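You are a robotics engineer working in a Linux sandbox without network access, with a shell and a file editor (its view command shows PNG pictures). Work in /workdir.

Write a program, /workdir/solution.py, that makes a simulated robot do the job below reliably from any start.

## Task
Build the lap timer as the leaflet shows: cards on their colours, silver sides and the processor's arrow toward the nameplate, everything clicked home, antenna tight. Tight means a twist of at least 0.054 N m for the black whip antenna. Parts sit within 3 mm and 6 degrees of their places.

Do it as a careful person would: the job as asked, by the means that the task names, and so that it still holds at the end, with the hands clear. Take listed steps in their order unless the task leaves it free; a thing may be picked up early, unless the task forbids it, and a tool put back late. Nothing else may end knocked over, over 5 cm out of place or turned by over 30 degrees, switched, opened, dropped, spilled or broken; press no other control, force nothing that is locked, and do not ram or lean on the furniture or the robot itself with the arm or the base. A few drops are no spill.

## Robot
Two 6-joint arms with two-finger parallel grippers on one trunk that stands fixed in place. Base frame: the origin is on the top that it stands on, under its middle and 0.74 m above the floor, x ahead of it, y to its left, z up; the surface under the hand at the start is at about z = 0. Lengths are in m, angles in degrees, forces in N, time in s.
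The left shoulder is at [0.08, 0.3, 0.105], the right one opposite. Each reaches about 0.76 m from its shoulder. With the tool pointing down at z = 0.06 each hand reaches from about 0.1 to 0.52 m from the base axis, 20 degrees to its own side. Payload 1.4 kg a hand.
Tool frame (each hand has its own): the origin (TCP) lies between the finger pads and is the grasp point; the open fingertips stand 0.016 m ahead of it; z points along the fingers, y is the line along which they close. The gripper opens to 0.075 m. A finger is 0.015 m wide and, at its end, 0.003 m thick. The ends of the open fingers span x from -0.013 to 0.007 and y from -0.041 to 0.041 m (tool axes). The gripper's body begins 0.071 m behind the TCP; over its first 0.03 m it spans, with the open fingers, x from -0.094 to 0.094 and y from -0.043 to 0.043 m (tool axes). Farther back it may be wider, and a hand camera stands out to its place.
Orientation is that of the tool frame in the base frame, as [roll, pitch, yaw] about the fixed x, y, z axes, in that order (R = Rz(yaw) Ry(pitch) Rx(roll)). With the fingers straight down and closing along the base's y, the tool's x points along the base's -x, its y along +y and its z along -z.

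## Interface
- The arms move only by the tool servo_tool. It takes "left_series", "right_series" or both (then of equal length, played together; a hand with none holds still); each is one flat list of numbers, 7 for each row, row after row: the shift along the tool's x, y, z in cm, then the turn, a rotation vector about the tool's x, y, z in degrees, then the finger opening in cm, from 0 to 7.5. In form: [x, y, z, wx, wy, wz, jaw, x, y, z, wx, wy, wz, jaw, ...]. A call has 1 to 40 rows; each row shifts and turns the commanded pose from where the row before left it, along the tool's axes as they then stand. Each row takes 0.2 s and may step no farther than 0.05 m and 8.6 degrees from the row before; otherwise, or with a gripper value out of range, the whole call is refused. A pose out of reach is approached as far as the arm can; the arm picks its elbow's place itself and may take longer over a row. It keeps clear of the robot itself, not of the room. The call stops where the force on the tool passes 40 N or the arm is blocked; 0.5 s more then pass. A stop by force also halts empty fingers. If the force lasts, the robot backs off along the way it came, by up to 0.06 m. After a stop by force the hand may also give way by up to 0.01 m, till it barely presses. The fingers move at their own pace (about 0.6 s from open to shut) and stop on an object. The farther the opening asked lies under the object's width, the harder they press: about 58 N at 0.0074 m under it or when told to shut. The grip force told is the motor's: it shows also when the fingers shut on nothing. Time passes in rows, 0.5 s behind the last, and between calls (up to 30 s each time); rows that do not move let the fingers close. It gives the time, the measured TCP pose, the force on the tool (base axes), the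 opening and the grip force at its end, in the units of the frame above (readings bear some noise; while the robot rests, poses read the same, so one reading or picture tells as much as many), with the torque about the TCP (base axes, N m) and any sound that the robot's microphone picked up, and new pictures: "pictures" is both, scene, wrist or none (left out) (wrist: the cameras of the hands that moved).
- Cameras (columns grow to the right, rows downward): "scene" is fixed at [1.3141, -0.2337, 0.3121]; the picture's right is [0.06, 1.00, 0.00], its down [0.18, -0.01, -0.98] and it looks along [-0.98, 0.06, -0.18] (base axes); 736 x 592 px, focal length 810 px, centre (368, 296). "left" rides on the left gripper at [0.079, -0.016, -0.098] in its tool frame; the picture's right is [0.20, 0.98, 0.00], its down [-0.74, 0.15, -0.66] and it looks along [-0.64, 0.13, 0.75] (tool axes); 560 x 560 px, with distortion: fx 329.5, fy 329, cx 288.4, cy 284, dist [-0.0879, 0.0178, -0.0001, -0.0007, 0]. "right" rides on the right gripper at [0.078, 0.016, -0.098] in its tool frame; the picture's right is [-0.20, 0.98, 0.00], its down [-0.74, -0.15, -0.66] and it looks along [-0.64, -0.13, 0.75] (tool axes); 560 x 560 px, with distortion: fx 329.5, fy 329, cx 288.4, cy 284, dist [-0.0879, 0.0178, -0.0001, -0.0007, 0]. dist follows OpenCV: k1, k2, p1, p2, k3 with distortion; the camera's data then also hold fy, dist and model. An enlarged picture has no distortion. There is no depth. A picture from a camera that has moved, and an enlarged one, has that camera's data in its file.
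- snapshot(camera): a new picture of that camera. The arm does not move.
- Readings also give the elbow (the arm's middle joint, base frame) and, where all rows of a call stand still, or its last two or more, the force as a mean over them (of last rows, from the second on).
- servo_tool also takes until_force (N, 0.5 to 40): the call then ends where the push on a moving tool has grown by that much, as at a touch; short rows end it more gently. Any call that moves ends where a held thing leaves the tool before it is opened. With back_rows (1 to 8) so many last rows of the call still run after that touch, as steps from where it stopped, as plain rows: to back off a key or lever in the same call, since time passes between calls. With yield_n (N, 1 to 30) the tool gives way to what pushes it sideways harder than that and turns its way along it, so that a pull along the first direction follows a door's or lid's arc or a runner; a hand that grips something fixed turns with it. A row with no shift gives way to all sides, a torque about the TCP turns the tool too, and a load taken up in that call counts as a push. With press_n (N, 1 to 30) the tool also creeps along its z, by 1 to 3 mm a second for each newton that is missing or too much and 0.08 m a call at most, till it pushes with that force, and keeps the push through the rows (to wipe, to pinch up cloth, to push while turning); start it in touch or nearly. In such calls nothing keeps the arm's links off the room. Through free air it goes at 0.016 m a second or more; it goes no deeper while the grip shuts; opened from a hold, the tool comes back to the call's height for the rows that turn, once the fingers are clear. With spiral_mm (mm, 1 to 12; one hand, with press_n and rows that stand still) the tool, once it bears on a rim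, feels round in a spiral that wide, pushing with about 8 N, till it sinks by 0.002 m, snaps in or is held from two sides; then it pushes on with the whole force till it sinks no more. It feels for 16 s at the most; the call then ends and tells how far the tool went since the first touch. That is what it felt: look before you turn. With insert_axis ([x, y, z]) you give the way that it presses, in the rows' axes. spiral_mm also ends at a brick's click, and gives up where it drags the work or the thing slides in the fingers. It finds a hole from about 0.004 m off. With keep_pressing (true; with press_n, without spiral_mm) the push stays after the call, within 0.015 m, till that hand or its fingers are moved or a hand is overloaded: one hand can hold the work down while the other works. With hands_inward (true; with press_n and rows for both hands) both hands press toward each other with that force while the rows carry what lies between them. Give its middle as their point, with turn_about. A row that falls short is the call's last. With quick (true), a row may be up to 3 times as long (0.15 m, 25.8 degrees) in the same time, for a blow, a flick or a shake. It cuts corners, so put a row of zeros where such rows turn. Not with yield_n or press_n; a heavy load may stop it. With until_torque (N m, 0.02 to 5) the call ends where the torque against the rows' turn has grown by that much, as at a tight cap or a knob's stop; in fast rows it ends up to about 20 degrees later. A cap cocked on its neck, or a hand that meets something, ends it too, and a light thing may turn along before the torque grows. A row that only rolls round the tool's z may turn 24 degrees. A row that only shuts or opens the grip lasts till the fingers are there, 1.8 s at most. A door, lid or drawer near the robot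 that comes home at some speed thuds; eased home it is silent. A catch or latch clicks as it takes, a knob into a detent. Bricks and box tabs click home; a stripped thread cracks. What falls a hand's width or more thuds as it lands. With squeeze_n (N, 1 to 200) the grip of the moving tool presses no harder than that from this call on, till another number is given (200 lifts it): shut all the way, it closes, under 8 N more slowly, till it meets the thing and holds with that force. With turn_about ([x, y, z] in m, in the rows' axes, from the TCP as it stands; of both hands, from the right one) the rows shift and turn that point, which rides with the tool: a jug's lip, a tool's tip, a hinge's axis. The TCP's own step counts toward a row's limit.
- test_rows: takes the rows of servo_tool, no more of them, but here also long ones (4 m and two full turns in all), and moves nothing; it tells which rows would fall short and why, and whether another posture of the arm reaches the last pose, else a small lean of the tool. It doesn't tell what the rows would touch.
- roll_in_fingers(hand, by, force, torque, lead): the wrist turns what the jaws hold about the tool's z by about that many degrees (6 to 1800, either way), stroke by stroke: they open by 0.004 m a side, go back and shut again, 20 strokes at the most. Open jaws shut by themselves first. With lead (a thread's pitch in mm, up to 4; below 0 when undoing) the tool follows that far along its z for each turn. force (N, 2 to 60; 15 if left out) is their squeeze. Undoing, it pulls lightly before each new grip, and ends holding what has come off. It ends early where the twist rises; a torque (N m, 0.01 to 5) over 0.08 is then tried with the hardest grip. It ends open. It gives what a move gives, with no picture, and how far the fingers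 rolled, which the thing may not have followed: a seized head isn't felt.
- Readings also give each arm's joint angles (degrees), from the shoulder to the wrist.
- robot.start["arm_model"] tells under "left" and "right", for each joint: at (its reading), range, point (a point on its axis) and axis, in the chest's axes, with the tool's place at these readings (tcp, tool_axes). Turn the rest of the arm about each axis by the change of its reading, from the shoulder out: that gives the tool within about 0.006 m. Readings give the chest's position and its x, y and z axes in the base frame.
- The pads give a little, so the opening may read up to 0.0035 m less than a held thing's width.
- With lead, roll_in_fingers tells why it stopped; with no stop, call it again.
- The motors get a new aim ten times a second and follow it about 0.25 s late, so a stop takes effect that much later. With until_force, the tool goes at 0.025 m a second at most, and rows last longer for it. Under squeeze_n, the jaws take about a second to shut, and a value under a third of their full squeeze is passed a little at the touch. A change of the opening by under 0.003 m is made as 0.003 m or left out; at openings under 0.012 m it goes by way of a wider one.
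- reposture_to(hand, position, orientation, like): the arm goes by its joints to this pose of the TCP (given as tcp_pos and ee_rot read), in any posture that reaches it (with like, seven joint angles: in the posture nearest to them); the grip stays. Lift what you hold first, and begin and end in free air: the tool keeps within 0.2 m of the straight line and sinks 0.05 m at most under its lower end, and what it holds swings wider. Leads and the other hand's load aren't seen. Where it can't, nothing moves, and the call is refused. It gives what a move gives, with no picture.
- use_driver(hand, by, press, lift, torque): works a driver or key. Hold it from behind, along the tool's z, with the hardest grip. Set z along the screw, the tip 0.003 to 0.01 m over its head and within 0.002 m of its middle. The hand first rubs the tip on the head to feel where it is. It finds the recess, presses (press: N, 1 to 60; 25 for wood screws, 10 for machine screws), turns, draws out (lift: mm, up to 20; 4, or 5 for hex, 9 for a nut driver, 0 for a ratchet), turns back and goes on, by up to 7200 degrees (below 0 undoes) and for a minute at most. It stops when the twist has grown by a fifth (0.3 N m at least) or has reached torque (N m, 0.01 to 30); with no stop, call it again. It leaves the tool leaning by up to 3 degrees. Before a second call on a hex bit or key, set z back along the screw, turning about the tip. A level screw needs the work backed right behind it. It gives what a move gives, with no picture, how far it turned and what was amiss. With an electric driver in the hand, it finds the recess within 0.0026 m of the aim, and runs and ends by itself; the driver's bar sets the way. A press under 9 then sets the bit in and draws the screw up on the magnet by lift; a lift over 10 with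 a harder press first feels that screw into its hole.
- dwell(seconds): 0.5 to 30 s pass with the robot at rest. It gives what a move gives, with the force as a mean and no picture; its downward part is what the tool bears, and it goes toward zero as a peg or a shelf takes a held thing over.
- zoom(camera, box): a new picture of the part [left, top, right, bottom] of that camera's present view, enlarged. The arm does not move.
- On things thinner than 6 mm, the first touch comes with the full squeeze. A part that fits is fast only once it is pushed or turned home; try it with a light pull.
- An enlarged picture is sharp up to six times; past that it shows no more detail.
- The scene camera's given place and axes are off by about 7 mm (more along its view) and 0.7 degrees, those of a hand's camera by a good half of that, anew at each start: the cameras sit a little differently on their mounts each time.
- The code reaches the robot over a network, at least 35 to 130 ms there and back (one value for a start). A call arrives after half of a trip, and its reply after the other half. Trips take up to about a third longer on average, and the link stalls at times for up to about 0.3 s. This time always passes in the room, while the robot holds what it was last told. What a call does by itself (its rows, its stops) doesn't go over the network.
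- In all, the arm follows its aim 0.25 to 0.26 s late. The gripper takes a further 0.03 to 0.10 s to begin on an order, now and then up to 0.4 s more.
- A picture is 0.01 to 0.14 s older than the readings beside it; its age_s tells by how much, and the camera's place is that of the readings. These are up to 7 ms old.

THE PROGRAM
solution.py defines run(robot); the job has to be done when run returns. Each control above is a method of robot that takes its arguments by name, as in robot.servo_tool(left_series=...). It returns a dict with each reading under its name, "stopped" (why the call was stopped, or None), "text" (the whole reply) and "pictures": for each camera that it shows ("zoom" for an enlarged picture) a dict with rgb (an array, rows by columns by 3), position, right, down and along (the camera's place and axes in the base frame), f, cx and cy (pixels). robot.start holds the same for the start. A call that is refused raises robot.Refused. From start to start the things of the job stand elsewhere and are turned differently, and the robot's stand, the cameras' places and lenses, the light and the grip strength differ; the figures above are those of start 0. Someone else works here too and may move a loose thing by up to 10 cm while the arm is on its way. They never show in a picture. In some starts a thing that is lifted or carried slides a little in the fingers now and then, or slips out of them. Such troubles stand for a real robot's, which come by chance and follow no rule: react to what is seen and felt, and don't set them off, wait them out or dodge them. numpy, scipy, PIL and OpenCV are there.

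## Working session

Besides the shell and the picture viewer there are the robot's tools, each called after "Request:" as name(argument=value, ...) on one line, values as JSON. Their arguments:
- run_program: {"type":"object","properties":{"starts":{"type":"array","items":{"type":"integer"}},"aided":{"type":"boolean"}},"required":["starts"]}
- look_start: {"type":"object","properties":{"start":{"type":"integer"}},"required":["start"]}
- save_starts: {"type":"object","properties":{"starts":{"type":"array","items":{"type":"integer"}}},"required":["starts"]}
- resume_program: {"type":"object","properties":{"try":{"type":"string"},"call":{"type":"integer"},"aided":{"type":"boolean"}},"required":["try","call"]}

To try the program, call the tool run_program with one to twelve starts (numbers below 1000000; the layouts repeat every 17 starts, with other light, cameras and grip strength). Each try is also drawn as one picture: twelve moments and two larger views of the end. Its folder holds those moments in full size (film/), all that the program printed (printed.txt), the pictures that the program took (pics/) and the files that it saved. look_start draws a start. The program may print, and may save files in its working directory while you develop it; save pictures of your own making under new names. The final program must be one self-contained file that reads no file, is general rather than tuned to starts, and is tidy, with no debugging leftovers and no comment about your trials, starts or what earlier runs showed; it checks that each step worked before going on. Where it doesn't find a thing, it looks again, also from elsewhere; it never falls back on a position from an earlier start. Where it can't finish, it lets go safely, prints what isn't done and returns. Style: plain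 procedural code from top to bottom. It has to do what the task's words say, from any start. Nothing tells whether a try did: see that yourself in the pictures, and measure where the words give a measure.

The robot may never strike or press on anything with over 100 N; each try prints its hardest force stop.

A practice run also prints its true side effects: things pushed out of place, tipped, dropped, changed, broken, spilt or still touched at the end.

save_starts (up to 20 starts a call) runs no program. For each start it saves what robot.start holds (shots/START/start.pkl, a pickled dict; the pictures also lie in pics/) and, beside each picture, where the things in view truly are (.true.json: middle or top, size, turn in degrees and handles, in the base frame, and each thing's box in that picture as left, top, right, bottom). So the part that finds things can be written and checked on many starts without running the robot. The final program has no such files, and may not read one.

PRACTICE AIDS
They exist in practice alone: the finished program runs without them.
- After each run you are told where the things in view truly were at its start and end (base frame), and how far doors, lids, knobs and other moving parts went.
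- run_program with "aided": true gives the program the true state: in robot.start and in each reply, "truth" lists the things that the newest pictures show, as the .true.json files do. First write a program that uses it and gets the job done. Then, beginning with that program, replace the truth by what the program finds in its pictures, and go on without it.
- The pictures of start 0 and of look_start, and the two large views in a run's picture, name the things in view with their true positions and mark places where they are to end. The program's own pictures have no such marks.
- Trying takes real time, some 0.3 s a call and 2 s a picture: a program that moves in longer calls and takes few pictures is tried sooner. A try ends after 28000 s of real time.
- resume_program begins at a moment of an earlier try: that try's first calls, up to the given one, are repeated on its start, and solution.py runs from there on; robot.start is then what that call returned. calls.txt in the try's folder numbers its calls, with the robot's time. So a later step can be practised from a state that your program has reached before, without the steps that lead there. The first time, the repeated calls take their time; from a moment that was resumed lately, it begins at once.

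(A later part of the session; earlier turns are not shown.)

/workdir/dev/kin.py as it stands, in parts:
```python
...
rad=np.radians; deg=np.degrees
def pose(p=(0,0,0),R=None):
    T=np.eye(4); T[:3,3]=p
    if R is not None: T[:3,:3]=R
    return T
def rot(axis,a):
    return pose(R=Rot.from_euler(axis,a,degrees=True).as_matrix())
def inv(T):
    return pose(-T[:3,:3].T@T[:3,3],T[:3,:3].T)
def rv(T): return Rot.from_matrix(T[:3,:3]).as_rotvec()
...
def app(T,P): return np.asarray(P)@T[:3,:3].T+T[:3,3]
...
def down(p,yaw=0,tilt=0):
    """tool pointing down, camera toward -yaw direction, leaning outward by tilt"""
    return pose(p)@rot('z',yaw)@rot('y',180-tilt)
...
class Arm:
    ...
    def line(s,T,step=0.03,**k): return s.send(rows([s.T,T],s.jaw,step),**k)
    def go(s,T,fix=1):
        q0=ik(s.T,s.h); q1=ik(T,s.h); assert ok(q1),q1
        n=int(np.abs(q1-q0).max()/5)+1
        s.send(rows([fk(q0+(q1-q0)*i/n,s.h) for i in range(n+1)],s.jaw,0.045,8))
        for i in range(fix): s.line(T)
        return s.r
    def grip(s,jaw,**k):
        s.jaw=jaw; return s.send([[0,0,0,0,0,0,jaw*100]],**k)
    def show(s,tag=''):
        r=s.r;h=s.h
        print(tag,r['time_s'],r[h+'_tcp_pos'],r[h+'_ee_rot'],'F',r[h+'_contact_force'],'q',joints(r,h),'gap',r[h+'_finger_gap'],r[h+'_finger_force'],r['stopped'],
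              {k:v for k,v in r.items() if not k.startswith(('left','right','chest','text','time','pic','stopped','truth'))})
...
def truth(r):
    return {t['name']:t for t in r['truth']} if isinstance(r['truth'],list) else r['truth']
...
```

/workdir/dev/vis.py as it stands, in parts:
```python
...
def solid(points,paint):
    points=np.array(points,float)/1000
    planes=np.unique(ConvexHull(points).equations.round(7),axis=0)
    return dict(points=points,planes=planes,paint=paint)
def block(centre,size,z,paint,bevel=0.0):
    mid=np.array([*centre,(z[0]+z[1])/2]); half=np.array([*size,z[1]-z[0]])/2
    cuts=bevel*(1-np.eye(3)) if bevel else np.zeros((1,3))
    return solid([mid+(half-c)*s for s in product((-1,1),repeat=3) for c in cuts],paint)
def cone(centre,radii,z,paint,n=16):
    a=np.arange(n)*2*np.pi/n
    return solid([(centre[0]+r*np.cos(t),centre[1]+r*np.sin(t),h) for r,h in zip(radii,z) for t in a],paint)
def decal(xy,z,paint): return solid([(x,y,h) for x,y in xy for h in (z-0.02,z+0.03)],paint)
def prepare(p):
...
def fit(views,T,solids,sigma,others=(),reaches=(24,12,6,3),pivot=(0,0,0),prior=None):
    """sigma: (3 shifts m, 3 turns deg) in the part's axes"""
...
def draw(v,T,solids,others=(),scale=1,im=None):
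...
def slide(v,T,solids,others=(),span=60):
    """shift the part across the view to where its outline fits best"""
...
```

View /workdir/pics/b.png

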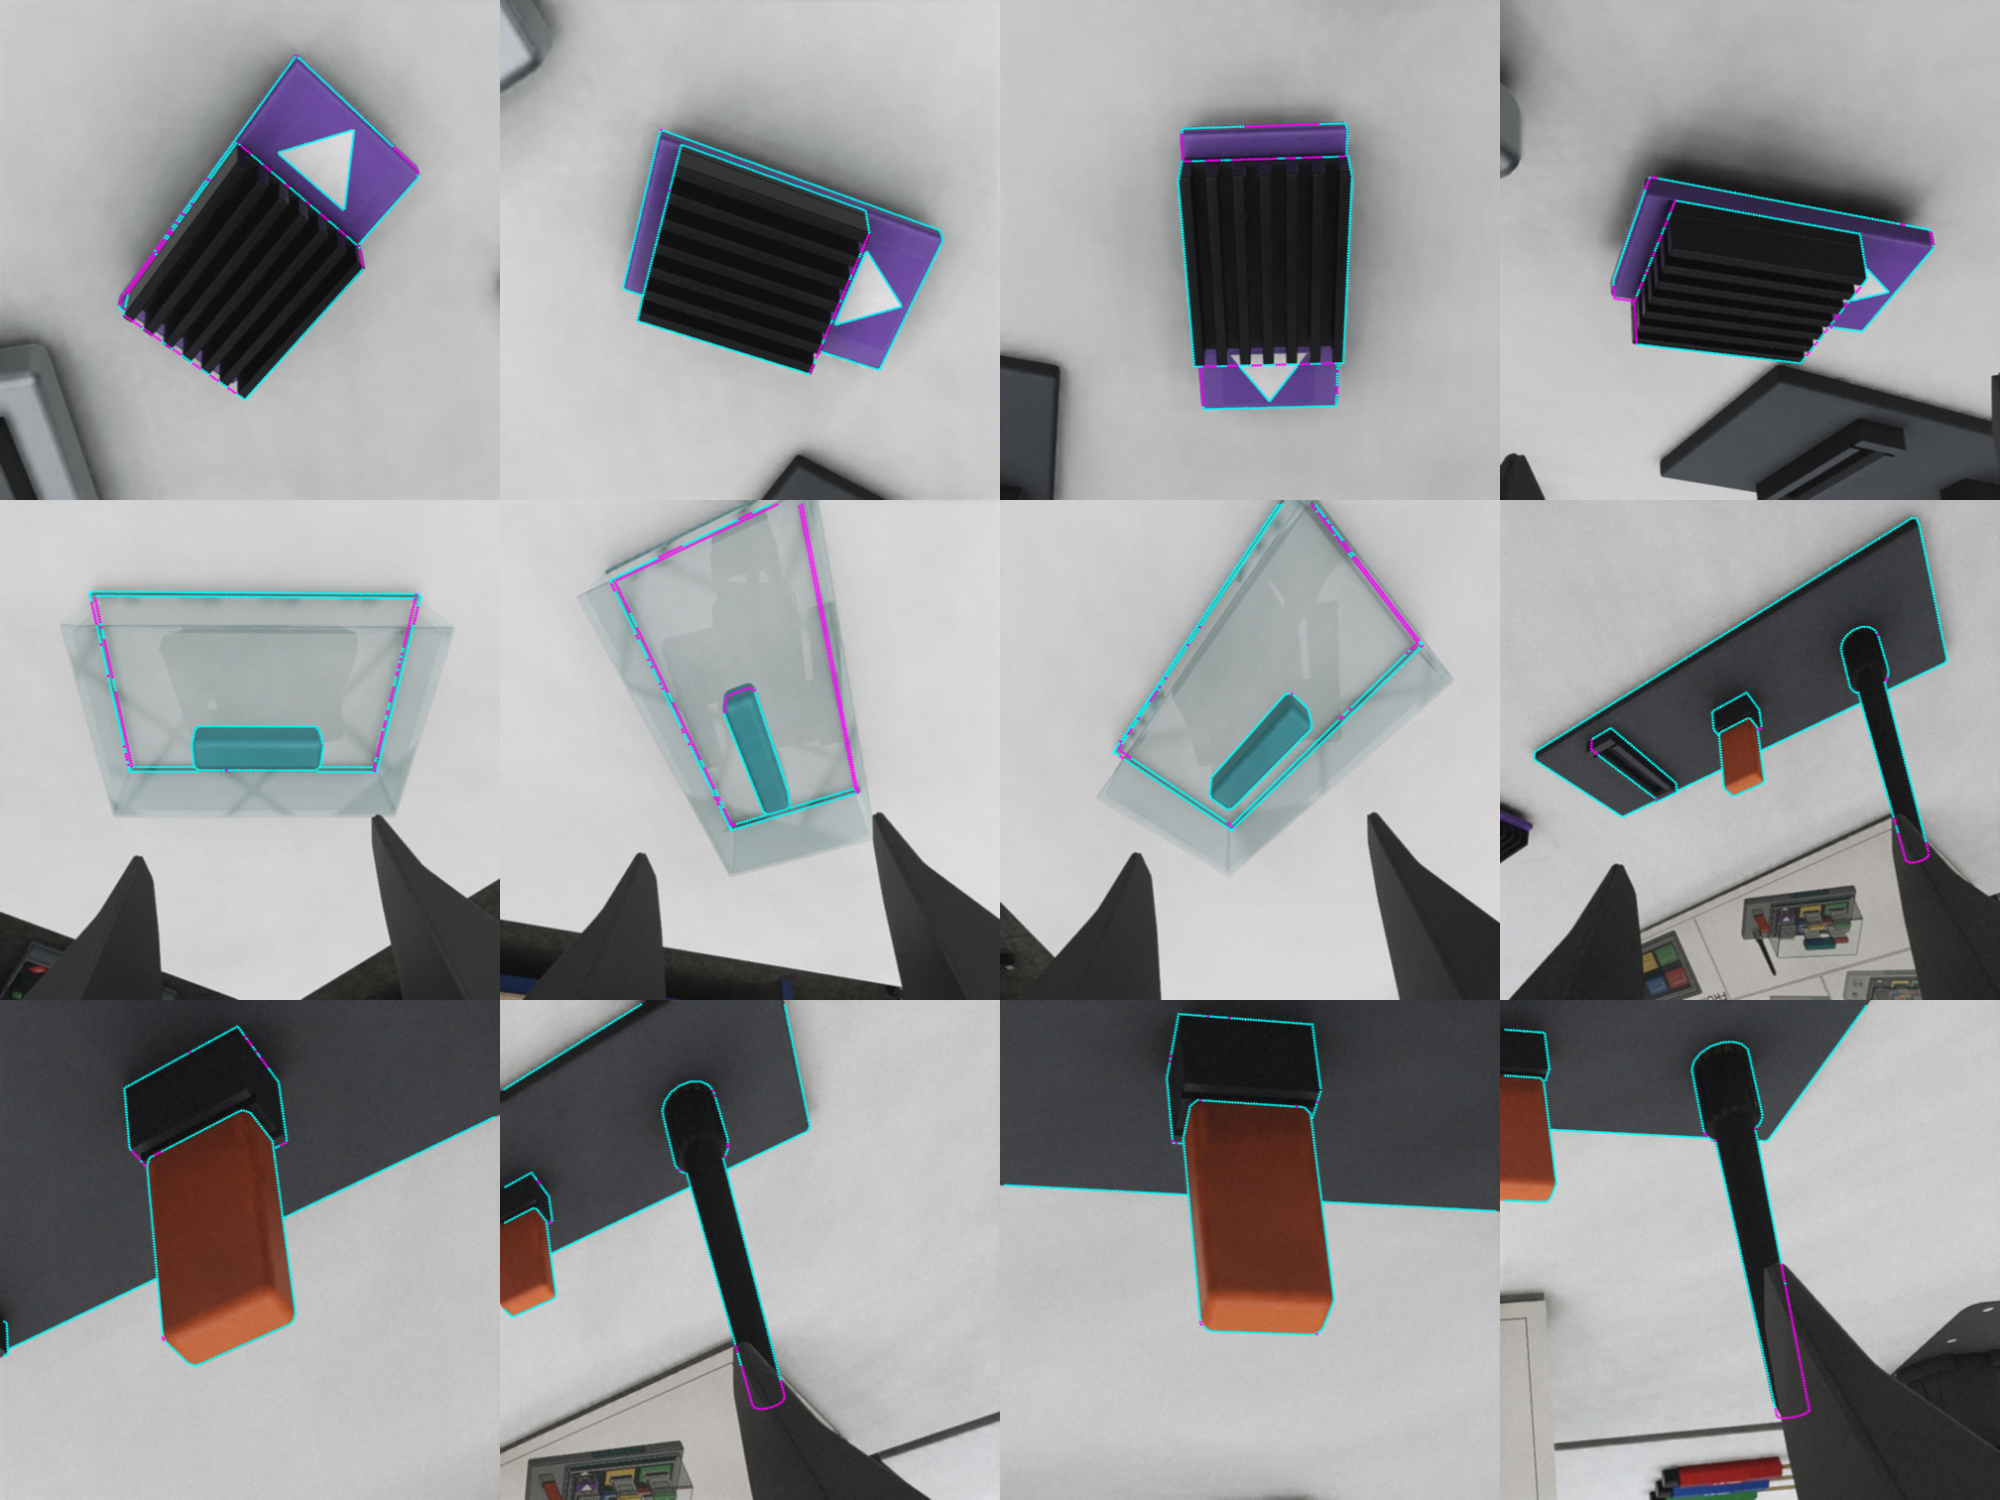

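```bash
cd /workdir/dev; cat > models.py <<'E'
from vis import *
CAM0=pose((0.0785,0.0162,-0.0988),Rot.from_rotvec([-29.5,-36.23,96.84],degrees=True).as_matrix())
def mark(centre,size,z,paint): return block(centre,size,(z-0.02,z+0.03),paint)
SLOTS={'red':(-70,19),'blue':(-24,19),'yellow':(-24,-19),'green':(-70,-19)}
BASE=[block((0,0),(210,100),(0,15.6),'grey',1.9),
      solid([(-23+sx*(71.5-c),sy*(40.5-c),z) for sx in(-1,1) for sy in (-1,1) for c,z in ((0,15.6),(0,19.85),(2.5,23))],'dark'),
      decal([(18.9,-31),(33.3,-31),(26.1,-37.1)],23,'white'),block((26,0),(13.2,50),(23,29.8),'black'),
      cone((81.1,24.1),(3.3,3.3),(15.6,24.5),'yellow'),solid([(81.1+5.75*np.sin(a),24.1+5.75*np.cos(a),z) for a in rad(np.arange(6)*60) for z in (15.6,18.2)],'yellow'),
      block((81.1,-26.05),(18.4,11),(15.6,26),'black')]
BASE+=[mark((26.1+s*16.3,0),(0.64,59.6),23,'white') for s in(-1,1)]+[mark((26.1,s*29.8),(32.6,0.64),23,'white') for s in (-1,1)]
for c,(x,y) in SLOTS.items(): BASE+=[mark((x,y-1.55),(38.1,25.15),23,c),block((x,y),(29.6,9.6),(23,29.8),'black')]
def card(c): return [block((0,0),(27.85,8),(30.2,36),c,0.5),block((0,1.9),(27.75,4),(6.3,31),c,0.3),block((0,-2.05),(25.9,3.9),(6.3,28.9),'silver'),block((0,0),(24,4),(0,6.3),'black')]
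def shifted(solids,p): return [solid(s['points']*1000+p,s['paint']) for s in solids]
RACK=[block((0,0),(200,40),(0,6),'dark',1.2)]+[block((x,0),(31,10.6),(6,12.6),'black') for x in (-75,-25,25,75)]
PROC=[block((0,0),(29.8,56),(5.9,10.1),'purple',0.2),block((0,6),(30,35.7),(10.1,20),'black'),decal([(-8.2,-15),(8.2,-15),(0,-26.4)],10.1,'white'),block((0,0),(8,44),(0,5.9),'black')]
COVER=[block((0,0),(54.7,13.3),(52.5,70),'teal',1.9)]+[block((0,s*44),(150,0.85),(0,4.1),'dark') for s in (-1,1)]+[block((s*74.6,0),(0.85,88.8),(0,4.1),'dark') for s in (-1,1)]
STICK=[block((0,0),(17.5,8.8),(11.5,45),'orange',1.15),block((0,0),(12,4.5),(0,11.5),'silver')]
ANT=[cone((0,0),(8.05,8.05),(0,20.3),'black'),cone((0,0),(5.56,3.9),(20.3,106),'black')]
TRAY=[block((0,0),(200,66),(0,6.1),'dark',1.2),block((-5,0),(19.5,12.2),(6.1,18),'black'),block((58,0),(13.6,51.5),(6.1,12.9),'black')]
def fingers(gap,paint='black'):
    L=[(16,-5.1,5.3,0.3,3),(6.2,-12.8,5.75,-0.1,4.5),(-12,-28.7,6.35,0.6,7.3),(-25,-40,6.35,1.2,13),(-45,-94,6.35,3,27)]
    return [solid([(x,s*(gap*500+y),z) for z,x0,x1,i,t in (a,b) for x,y in ((x0,i),(x0,i+2),(x1,i),(x1,t))],paint) for s in (-1,1) for a,b in zip(L[:-1],L[1:])]
class Eye(Arm):
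    cam=CAM0
    def shot(s,pts=None,pad=12):
        if pts is None: box=[0,0,560,560]
        else:
            c=app(inv(s.T@s.cam),pts); x=c[:,:2]/c[:,2:]; r2=(x*x).sum(1)[:,None]; u=np.clip(x*(1-0.0879*r2+0.0178*r2*r2)*329.3+(288.4,284),0,560)
            h=min(max(np.ptp(u,axis=0).max()/2+pad,47),280); m=np.clip((u.min(0)+u.max(0))/2,h,560-h); box=[int(a) for a in (*(m-h),*(m+h))]
        v=prepare(s.robot.zoom(camera=s.h,box=box)['pictures']['zoom']); v['cam']=s.T@s.cam; return v
    def hand(s): return (s.T,fingers(s.r[s.h+'_finger_gap'],None))
    def calibrate(s):
        v=s.shot(app(s.T,[(0,-0.055,0.02),(0,0.055,0.02),(0,-0.055,-0.02),(0,0.055,-0.02)])); S=fingers(s.r[s.h+'_finger_gap']); S=S[:2]+S[4:6]
        oth=[(s.T,[dict(x,paint=None) for x in fingers(s.r[s.h+'_finger_gap'])[2:4]+fingers(s.r[s.h+'_finger_gap'])[6:]])]
        T,q,C=fit([v],slide(v,s.T,S,span=36),S,np.array([.004,.004,.004,.3,.3,.3]),prior=s.T,reaches=(16,8,4,3))
        print('handeye',q,(inv(s.T)@T)[:3,3]*1000,deg(rv(inv(s.T)@T))); s.cam=inv(T)@s.T@s.cam
    def see(s,T,S,others=(),span=48,sig=(.01,.01,.006,2,2,4),tag=None,pts=None,pad=14,pivot=(0,0,0)):
        v=s.shot(app(T,np.vstack([x['points'] for x in S])) if pts is None else pts,pad); others=[s.hand(),*others]
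        U,q,C=fit([v],slide(v,T,S,others,span) if span else T,S,np.array(sig),others,prior=T,reaches=(20,10,5,3) if span else (10,5,3),pivot=pivot)
        D=inv(T)@U; print('  see',tag,'q %.2f'%q,'moved',(D[:3,3]*1000).round(1),deg(rv(D)).round(1),'sd',(np.sqrt(np.diag(C))*[1e3,1e3,1e3,57,57,57]).round(2))
        if tag: s.n=getattr(s,'n',0)+1; cv2.imwrite(f'v{s.n:03d}_{tag}.jpg',draw(v,U,S,others)[...,::-1])
        s.v=v
        return U
def tpose(t,z=None): return pose((*t['centre'][:2],t['foot_top_z'][0] if z is None else z))@rot('z',t['yaw'])
E
cd ..; cat > solution.py <<'E'
import sys; sys.path.insert(0,'/workdir/dev')
from models import *
np.set_printoptions(precision=3,suppress=True)
def run(robot):
    tr=truth(robot.start); a=Eye(robot)
    a.calibrate()
    B=tpose(tr['timer base'])
    G=down((-0.024,0,0.024+0.016*np.cos(rad(20))),0,20)   # grasp in base frame
    G=down((0.026,0,0.040),-90,15)
    a.jaw=0.035
    a.go(pose((0,0,0.06))@B@G); B=a.see(B,BASE,tag='base')
    a.go(pose((0,0,0.02))@B@G); B=a.see(B,BASE,tag='base')
    a.line(B@G); a.line(B@G); a.show('at')
    a.grip(0); a.show('gripped'); B=a.see(B,BASE,tag='base',span=24)
    H=inv(a.T)@B
    a.line(pose((0,0,0.03))@a.T,step=0.01); a.show('lifted'); print(robot.dwell(seconds=1)['right_contact_force'])
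    a.see(a.T@H,BASE,tag='held',span=24)
    goal=pose((0.40,-0.28,0))@rot('z',40)
    a.go(pose((0,0,0.03))@goal@inv(H)); a.show('carried')
    a.see(a.T@H,BASE,tag='held',span=24)
    a.line(pose((0,0,-0.006))@goal@inv(H),step=0.01,until_force=5); a.show('down')
    a.grip(0.035); a.line(pose((0,0,0.05))@a.T)
    a.see(goal,BASE,tag='base')
E
```

```text
(no output)
```

Request:
run_program(starts=[0], aided=true)

```text
start 0: the program ran to its end; ended at 19 s after 21 calls; force stops 0; side effects: none; picture: runs/007_start0/film.png
truly, at the start (base frame, m): timer base middle [0.485, -0.108, 0.015], turned 91.0 degrees; red receiver card middle [0.234, -0.11, 0.025], turned -2.0 degrees; blue receiver card middle [0.334, -0.113, 0.025], turned -2.0 degrees; green receiver card middle [0.284, -0.111, 0.025], turned -2.0 degrees; yellow receiver card middle [0.184, -0.108, 0.025], turned -2.0 degrees; purple processor board middle [0.33, -0.183, 0.01], turned -152.0 degrees; clear cover middle [0.678, -0.165, 0.035], turned 176.0 degrees; orange log stick middle [0.269, -0.028, 0.03], turned 6.0 degrees; black whip antenna middle [0.207, -0.035, 0.059], turned 96.0 degrees; leaflet middle [0.461, 0.162, 0.133], turned 6.0 degrees; receiver stand middle [0.259, -0.11, 0.007], turned -2.0 degrees; small parts stand middle [0.274, -0.027, 0.009], turned 6.0 degrees
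truly, at the end (base frame, m): timer base middle [0.397, -0.28, 0.015], turned 41.0 degrees; red receiver card middle [0.234, -0.11, 0.025], turned -2.0 degrees; blue receiver card middle [0.334, -0.113, 0.025], turned -2.0 degrees; green receiver card middle [0.284, -0.111, 0.025], turned -2.0 degrees; yellow receiver card middle [0.184, -0.108, 0.025], turned -2.0 degrees; purple processor board middle [0.33, -0.183, 0.01], turned -152.0 degrees; clear cover middle [0.678, -0.165, 0.035], turned 176.0 degrees; orange log stick middle [0.269, -0.028, 0.03], turned 6.0 degrees; black whip antenna middle [0.207, -0.035, 0.059], turned 96.0 degrees; leaflet middle [0.461, 0.162, 0.133], turned 6.0 degrees; receiver stand middle [0.259, -0.11, 0.007], turned -2.0 degrees; small parts stand middle [0.274, -0.027, 0.009], turned 6.0 degrees
handeye 0.6580645161290323 [-3.11   2.76   1.225] [ 0.092  0.017 -0.075]
  see base q 0.77 moved [ 8.9 -1.5  1.4] [-1.4 -2.6 -1.4] sd [0.07 0.12 0.14 0.14 0.11 0.08]
  see base q 0.74 moved [-3.   0.4  0.7] [ 0.  -0.3 -0.1] sd [0.07 0.13 0.11 0.16 0.1  0.1 ]
at 7.4 [0.4853, -0.0778, 0.0438] [176.6, 16.2, 178.9] F [7.2, 5.6, -1.0] q [26.8 42.8 63.7 57.5 94.5 26.7] gap 0.035 0.1 None {}
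gripped 8.6 [0.4853, -0.0786, 0.043] [176.9, 16.3, 179.0] F [2.9, 2.1, 0.1] q [26.8 42.7 64.1 57.3 94.7 26.7] gap 0.0136 57.9 None {}
  see base q 0.75 moved [-0.4  0.7 -0.1] [0.3 0.1 0. ] sd [0.07 0.12 0.1  0.14 0.09 0.1 ]
lifted 10.1 [0.4778, -0.0798, 0.0466] [177.5, 13.0, 179.2] F [-4.9, -2.4, -10.6] q [26.7 44.6 59.8 62.9 93.7 26.8] gap 0.0137 58.4 None {}
[-2.1, -0.8, -9.9]
  see held q 0.72 moved [ 0.2 -0.3 -0.3] [-0.5 -0.4 -0. ] sd [0.07 0.12 0.1  0.14 0.09 0.1 ]
carried 15.0 [0.4215, -0.2624, 0.0697] [179.1, 15.1, 129.7] F [4.8, 1.7, -7.9] q [  5.8  17.7  95.7  57.3 101.9  55. ] gap 0.0136 57.8 None {}
  see held q 0.69 moved [ 0.2 -0.3 -0.3] [-0.5 -0.5 -0. ] sd [0.07 0.13 0.1  0.16 0.1  0.1 ]
STOP stopped in row 4 (right hand): the force on the tool changed by as much as was asked; the commanded pose now lies on the row's line, as far along as the tool got
down 17.2 [0.4189, -0.2621, 0.042] [179.4, 14.4, 129.4] F [-1.6, 0.1, -6.2] q [  5.7  19.  100.3  52.2 101.6  55.4] gap 0.0137 58.2 stopped in row 4 (right hand): the force on the tool changed by as much as was asked; the commanded pose now lies on the row's line, as far along as the tool got {}
  see base q 0.77 moved [4.2 3.2 0.6] [ 0.  -2.5 -0.7] sd [0.07 0.11 0.13 0.14 0.11 0.08]
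```

```bash
cd /workdir; ls; ls dev runs; cat dev/kin.py
```

```text
dev
mont.py
pics
runs
shots
solution.py
start0
tab.py
dev:
__pycache__
calib.py
g5.pkl
kin.py
m1.py
m2.py
m3.py
m4.py
m5.py
m6.py
models.py
util.py
vis.py

runs:
002_start1
003_start2
004_start2
005_start11
006_start4
007_start0
import numpy as np, cv2
from scipy.spatial.transform import Rotation as Rot
rad=np.radians; deg=np.degrees
def pose(p=(0,0,0),R=None):
    T=np.eye(4); T[:3,3]=p
    if R is not None: T[:3,:3]=R
    return T
def rot(axis,a):
    return pose(R=Rot.from_euler(axis,a,degrees=True).as_matrix())
def inv(T):
    return pose(-T[:3,:3].T@T[:3,3],T[:3,:3].T)
def rv(T): return Rot.from_matrix(T[:3,:3]).as_rotvec()
def exp(w,t=(0,0,0)): return pose(t,Rot.from_rotvec(w).as_matrix())
def app(T,P): return np.asarray(P)@T[:3,:3].T+T[:3,3]
AX={'right':np.array([0.06,-0.3,0.105]),'left':np.array([0.06,0.3,0.105])}
L1,L2,OFF,L3,LZ,LX=0.264,0.2523,13.77,0.074,0.1663,0.044
LO=np.array([-148,-88,14,-88,2,-118.]);HI=np.array([173,118,175,88,178,118.])
def fk(q,hand='right'):
    T=pose(AX[hand])@rot('z',q[0])@pose((0.02,0,0))@rot('y',q[1])@pose((0,0,L1))@rot('y',q[2]-OFF)@pose((0,0,L2))@rot('y',q[3]+OFF)@pose((0,0,L3))
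    return T@rot('x',q[4]-90)@rot('z',q[5])@pose((LX,0,LZ))
def ik(T,hand='right'):
    W=app(T,(-LX,0,-LZ))-AX[hand]
    q1=np.arctan2(W[1],W[0])
    M=(rot('z',-deg(q1))@T)[:3,:3]
    s=np.arctan2(M[0,2],M[2,2])%(2*np.pi); q5=-np.arcsin(M[1,2]); q6=np.arctan2(M[1,0],M[1,1])
    r=np.hypot(W[0],W[1])-0.02-L3*np.sin(s); h=W[2]-L3*np.cos(s)
    c=(r*r+h*h-L1*L1-L2*L2)/(2*L1*L2)
    if abs(c)>1: return None
    e=np.arccos(c); q2=np.arctan2(r,h)-np.arctan2(L2*np.sin(e),L1+L2*np.cos(e))
    q=np.array([deg(q1),deg(q2),deg(e)+OFF,deg(s-q2-e)-OFF,deg(q5)+90,deg(q6)])
    return q
def ok(q,m=0): return q is not None and (q>=LO+m).all() and (q<=HI-m).all()
def tcp(r,h='right'): return pose(r[h+'_tcp_pos'],Rot.from_euler('xyz',r[h+'_ee_rot'],degrees=True).as_matrix())
def joints(r,h='right'): return np.delete(np.array(r[h+'_joint angles']),2)
def down(p,yaw=0,tilt=0):
    """tool pointing down, camera toward -yaw direction, leaning outward by tilt"""
    return pose(p)@rot('z',yaw)@rot('y',180-tilt)
def rows(path,jaw,step=0.03,ang=6):
    out=[]
    for A,B in zip(path[:-1],path[1:]):
        D=inv(A)@B; w=rv(D); n=int(max(1,np.ceil(np.linalg.norm(D[:3,3])/step),np.ceil(deg(np.linalg.norm(w))/ang)))
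        prev=np.eye(4)
        for i in range(1,n+1):
            cur=exp(w*i/n,D[:3,3]*i/n); d=inv(prev)@cur; prev=cur
            out.append([*(d[:3,3]*100),*deg(rv(d)),jaw*100])
    return out
class Arm:
    def __init__(s,robot,hand='right',jaw=0.075):
        s.robot=robot; s.h=hand; s.r=robot.start; s.jaw=jaw
    @property
    def T(s): return tcp(s.r,s.h)
    def send(s,rs,**k):
        for i in range(0,len(rs),40):
            s.r=s.robot.servo_tool(**{s.h+'_series':[float(round(x,4)) for r in rs[i:i+40] for x in r]},**k)
            if s.r['stopped']: print('STOP',s.r['stopped']); break
        return s.r
    def line(s,T,step=0.03,**k): return s.send(rows([s.T,T],s.jaw,step),**k)
    def go(s,T,fix=1):
        q0=ik(s.T,s.h); q1=ik(T,s.h); assert ok(q1),q1
        n=int(np.abs(q1-q0).max()/5)+1
        s.send(rows([fk(q0+(q1-q0)*i/n,s.h) for i in range(n+1)],s.jaw,0.045,8))
        for i in range(fix): s.line(T)
        return s.r
    def grip(s,jaw,**k):
        s.jaw=jaw; return s.send([[0,0,0,0,0,0,jaw*100]],**k)
    def show(s,tag=''):
        r=s.r;h=s.h
        print(tag,r['time_s'],r[h+'_tcp_pos'],r[h+'_ee_rot'],'F',r[h+'_contact_force'],'q',joints(r,h),'gap',r[h+'_finger_gap'],r[h+'_finger_force'],r['stopped'],
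              {k:v for k,v in r.items() if not k.startswith(('left','right','chest','text','time','pic','stopped','truth'))})
CAM=pose((0.078,0.016,-0.098),Rot.from_matrix(np.array([[-0.20,0.98,0.00],[-0.74,-0.15,-0.66],[-0.64,-0.13,0.75]]).T).as_matrix())
def cam(p): return pose(p['position'],Rot.from_matrix(np.array([p['right'],p['down'],p['along']]).T).as_matrix())
if __name__=='__main__':
    np.set_printoptions(precision=4,suppress=True)
    for p,e,q in [([0.3972,-0.2967,0.1183],[179.7,-2.1,-179.9],[0.4,26.6,73.6,81.9,89.7,0.3]),([0.3974,-0.2993,0.1196],[177.5,-0.5,-105.2],[6.8,19.9,82.4,80.1,89.5,-68.0]),([0.398,-0.2984,0.1198],[-177.9,0.2,75.4],[-7.2,14.5,89.4,78.2,89.9,97.4])]:
        T=pose(p,Rot.from_euler('xyz',e,degrees=True).as_matrix()); print(ik(T),q,(inv(fk(q))@T)[:3,3],deg(rv(inv(fk(q))@T)))
    for z in (0.02,0.06,0.1,0.14,0.18):
        print(z,[(t,[round(float(f([r for r in np.arange(0.1,0.85,0.002) if ok(ik(down((0.06+r,-0.3,z),0,t)),1)] or [0])),3) for f in (min,max)]) for t in (0,15,30,45,60,70,80)])
def truth(r):
    return {t['name']:t for t in r['truth']} if isinstance(r['truth'],list) else r['truth']
def view_pose(P,yaw,tilt,dist,up=20):
    """tool pose that has P at dist from the camera, up degrees above the picture's middle"""
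    Pt=app(CAM,dist*np.array([0,-np.sin(rad(up)),np.cos(rad(up))]))
    T=down((0,0,0),yaw,tilt); T[:3,3]=np.array(P)-T[:3,:3]@Pt
    return T
def zoom_at(arm,P,size):
    c=app(inv(arm.T@CAM),P); x=c[:2]/c[2]; r2=x@x; u=x*(1-0.0879*r2+0.0178*r2*r2)*329.3+(288.4,284)
    h=size/2/np.linalg.norm(c)*329*(1+r2*0.7); h=min(max(h,47),280)
    u=np.clip(u,h,560-h)
    return arm.robot.zoom(camera=arm.h,box=[int(u[0]-h),int(u[1]-h),int(u[0]+h),int(u[1]+h)])['pictures']['zoom']
```

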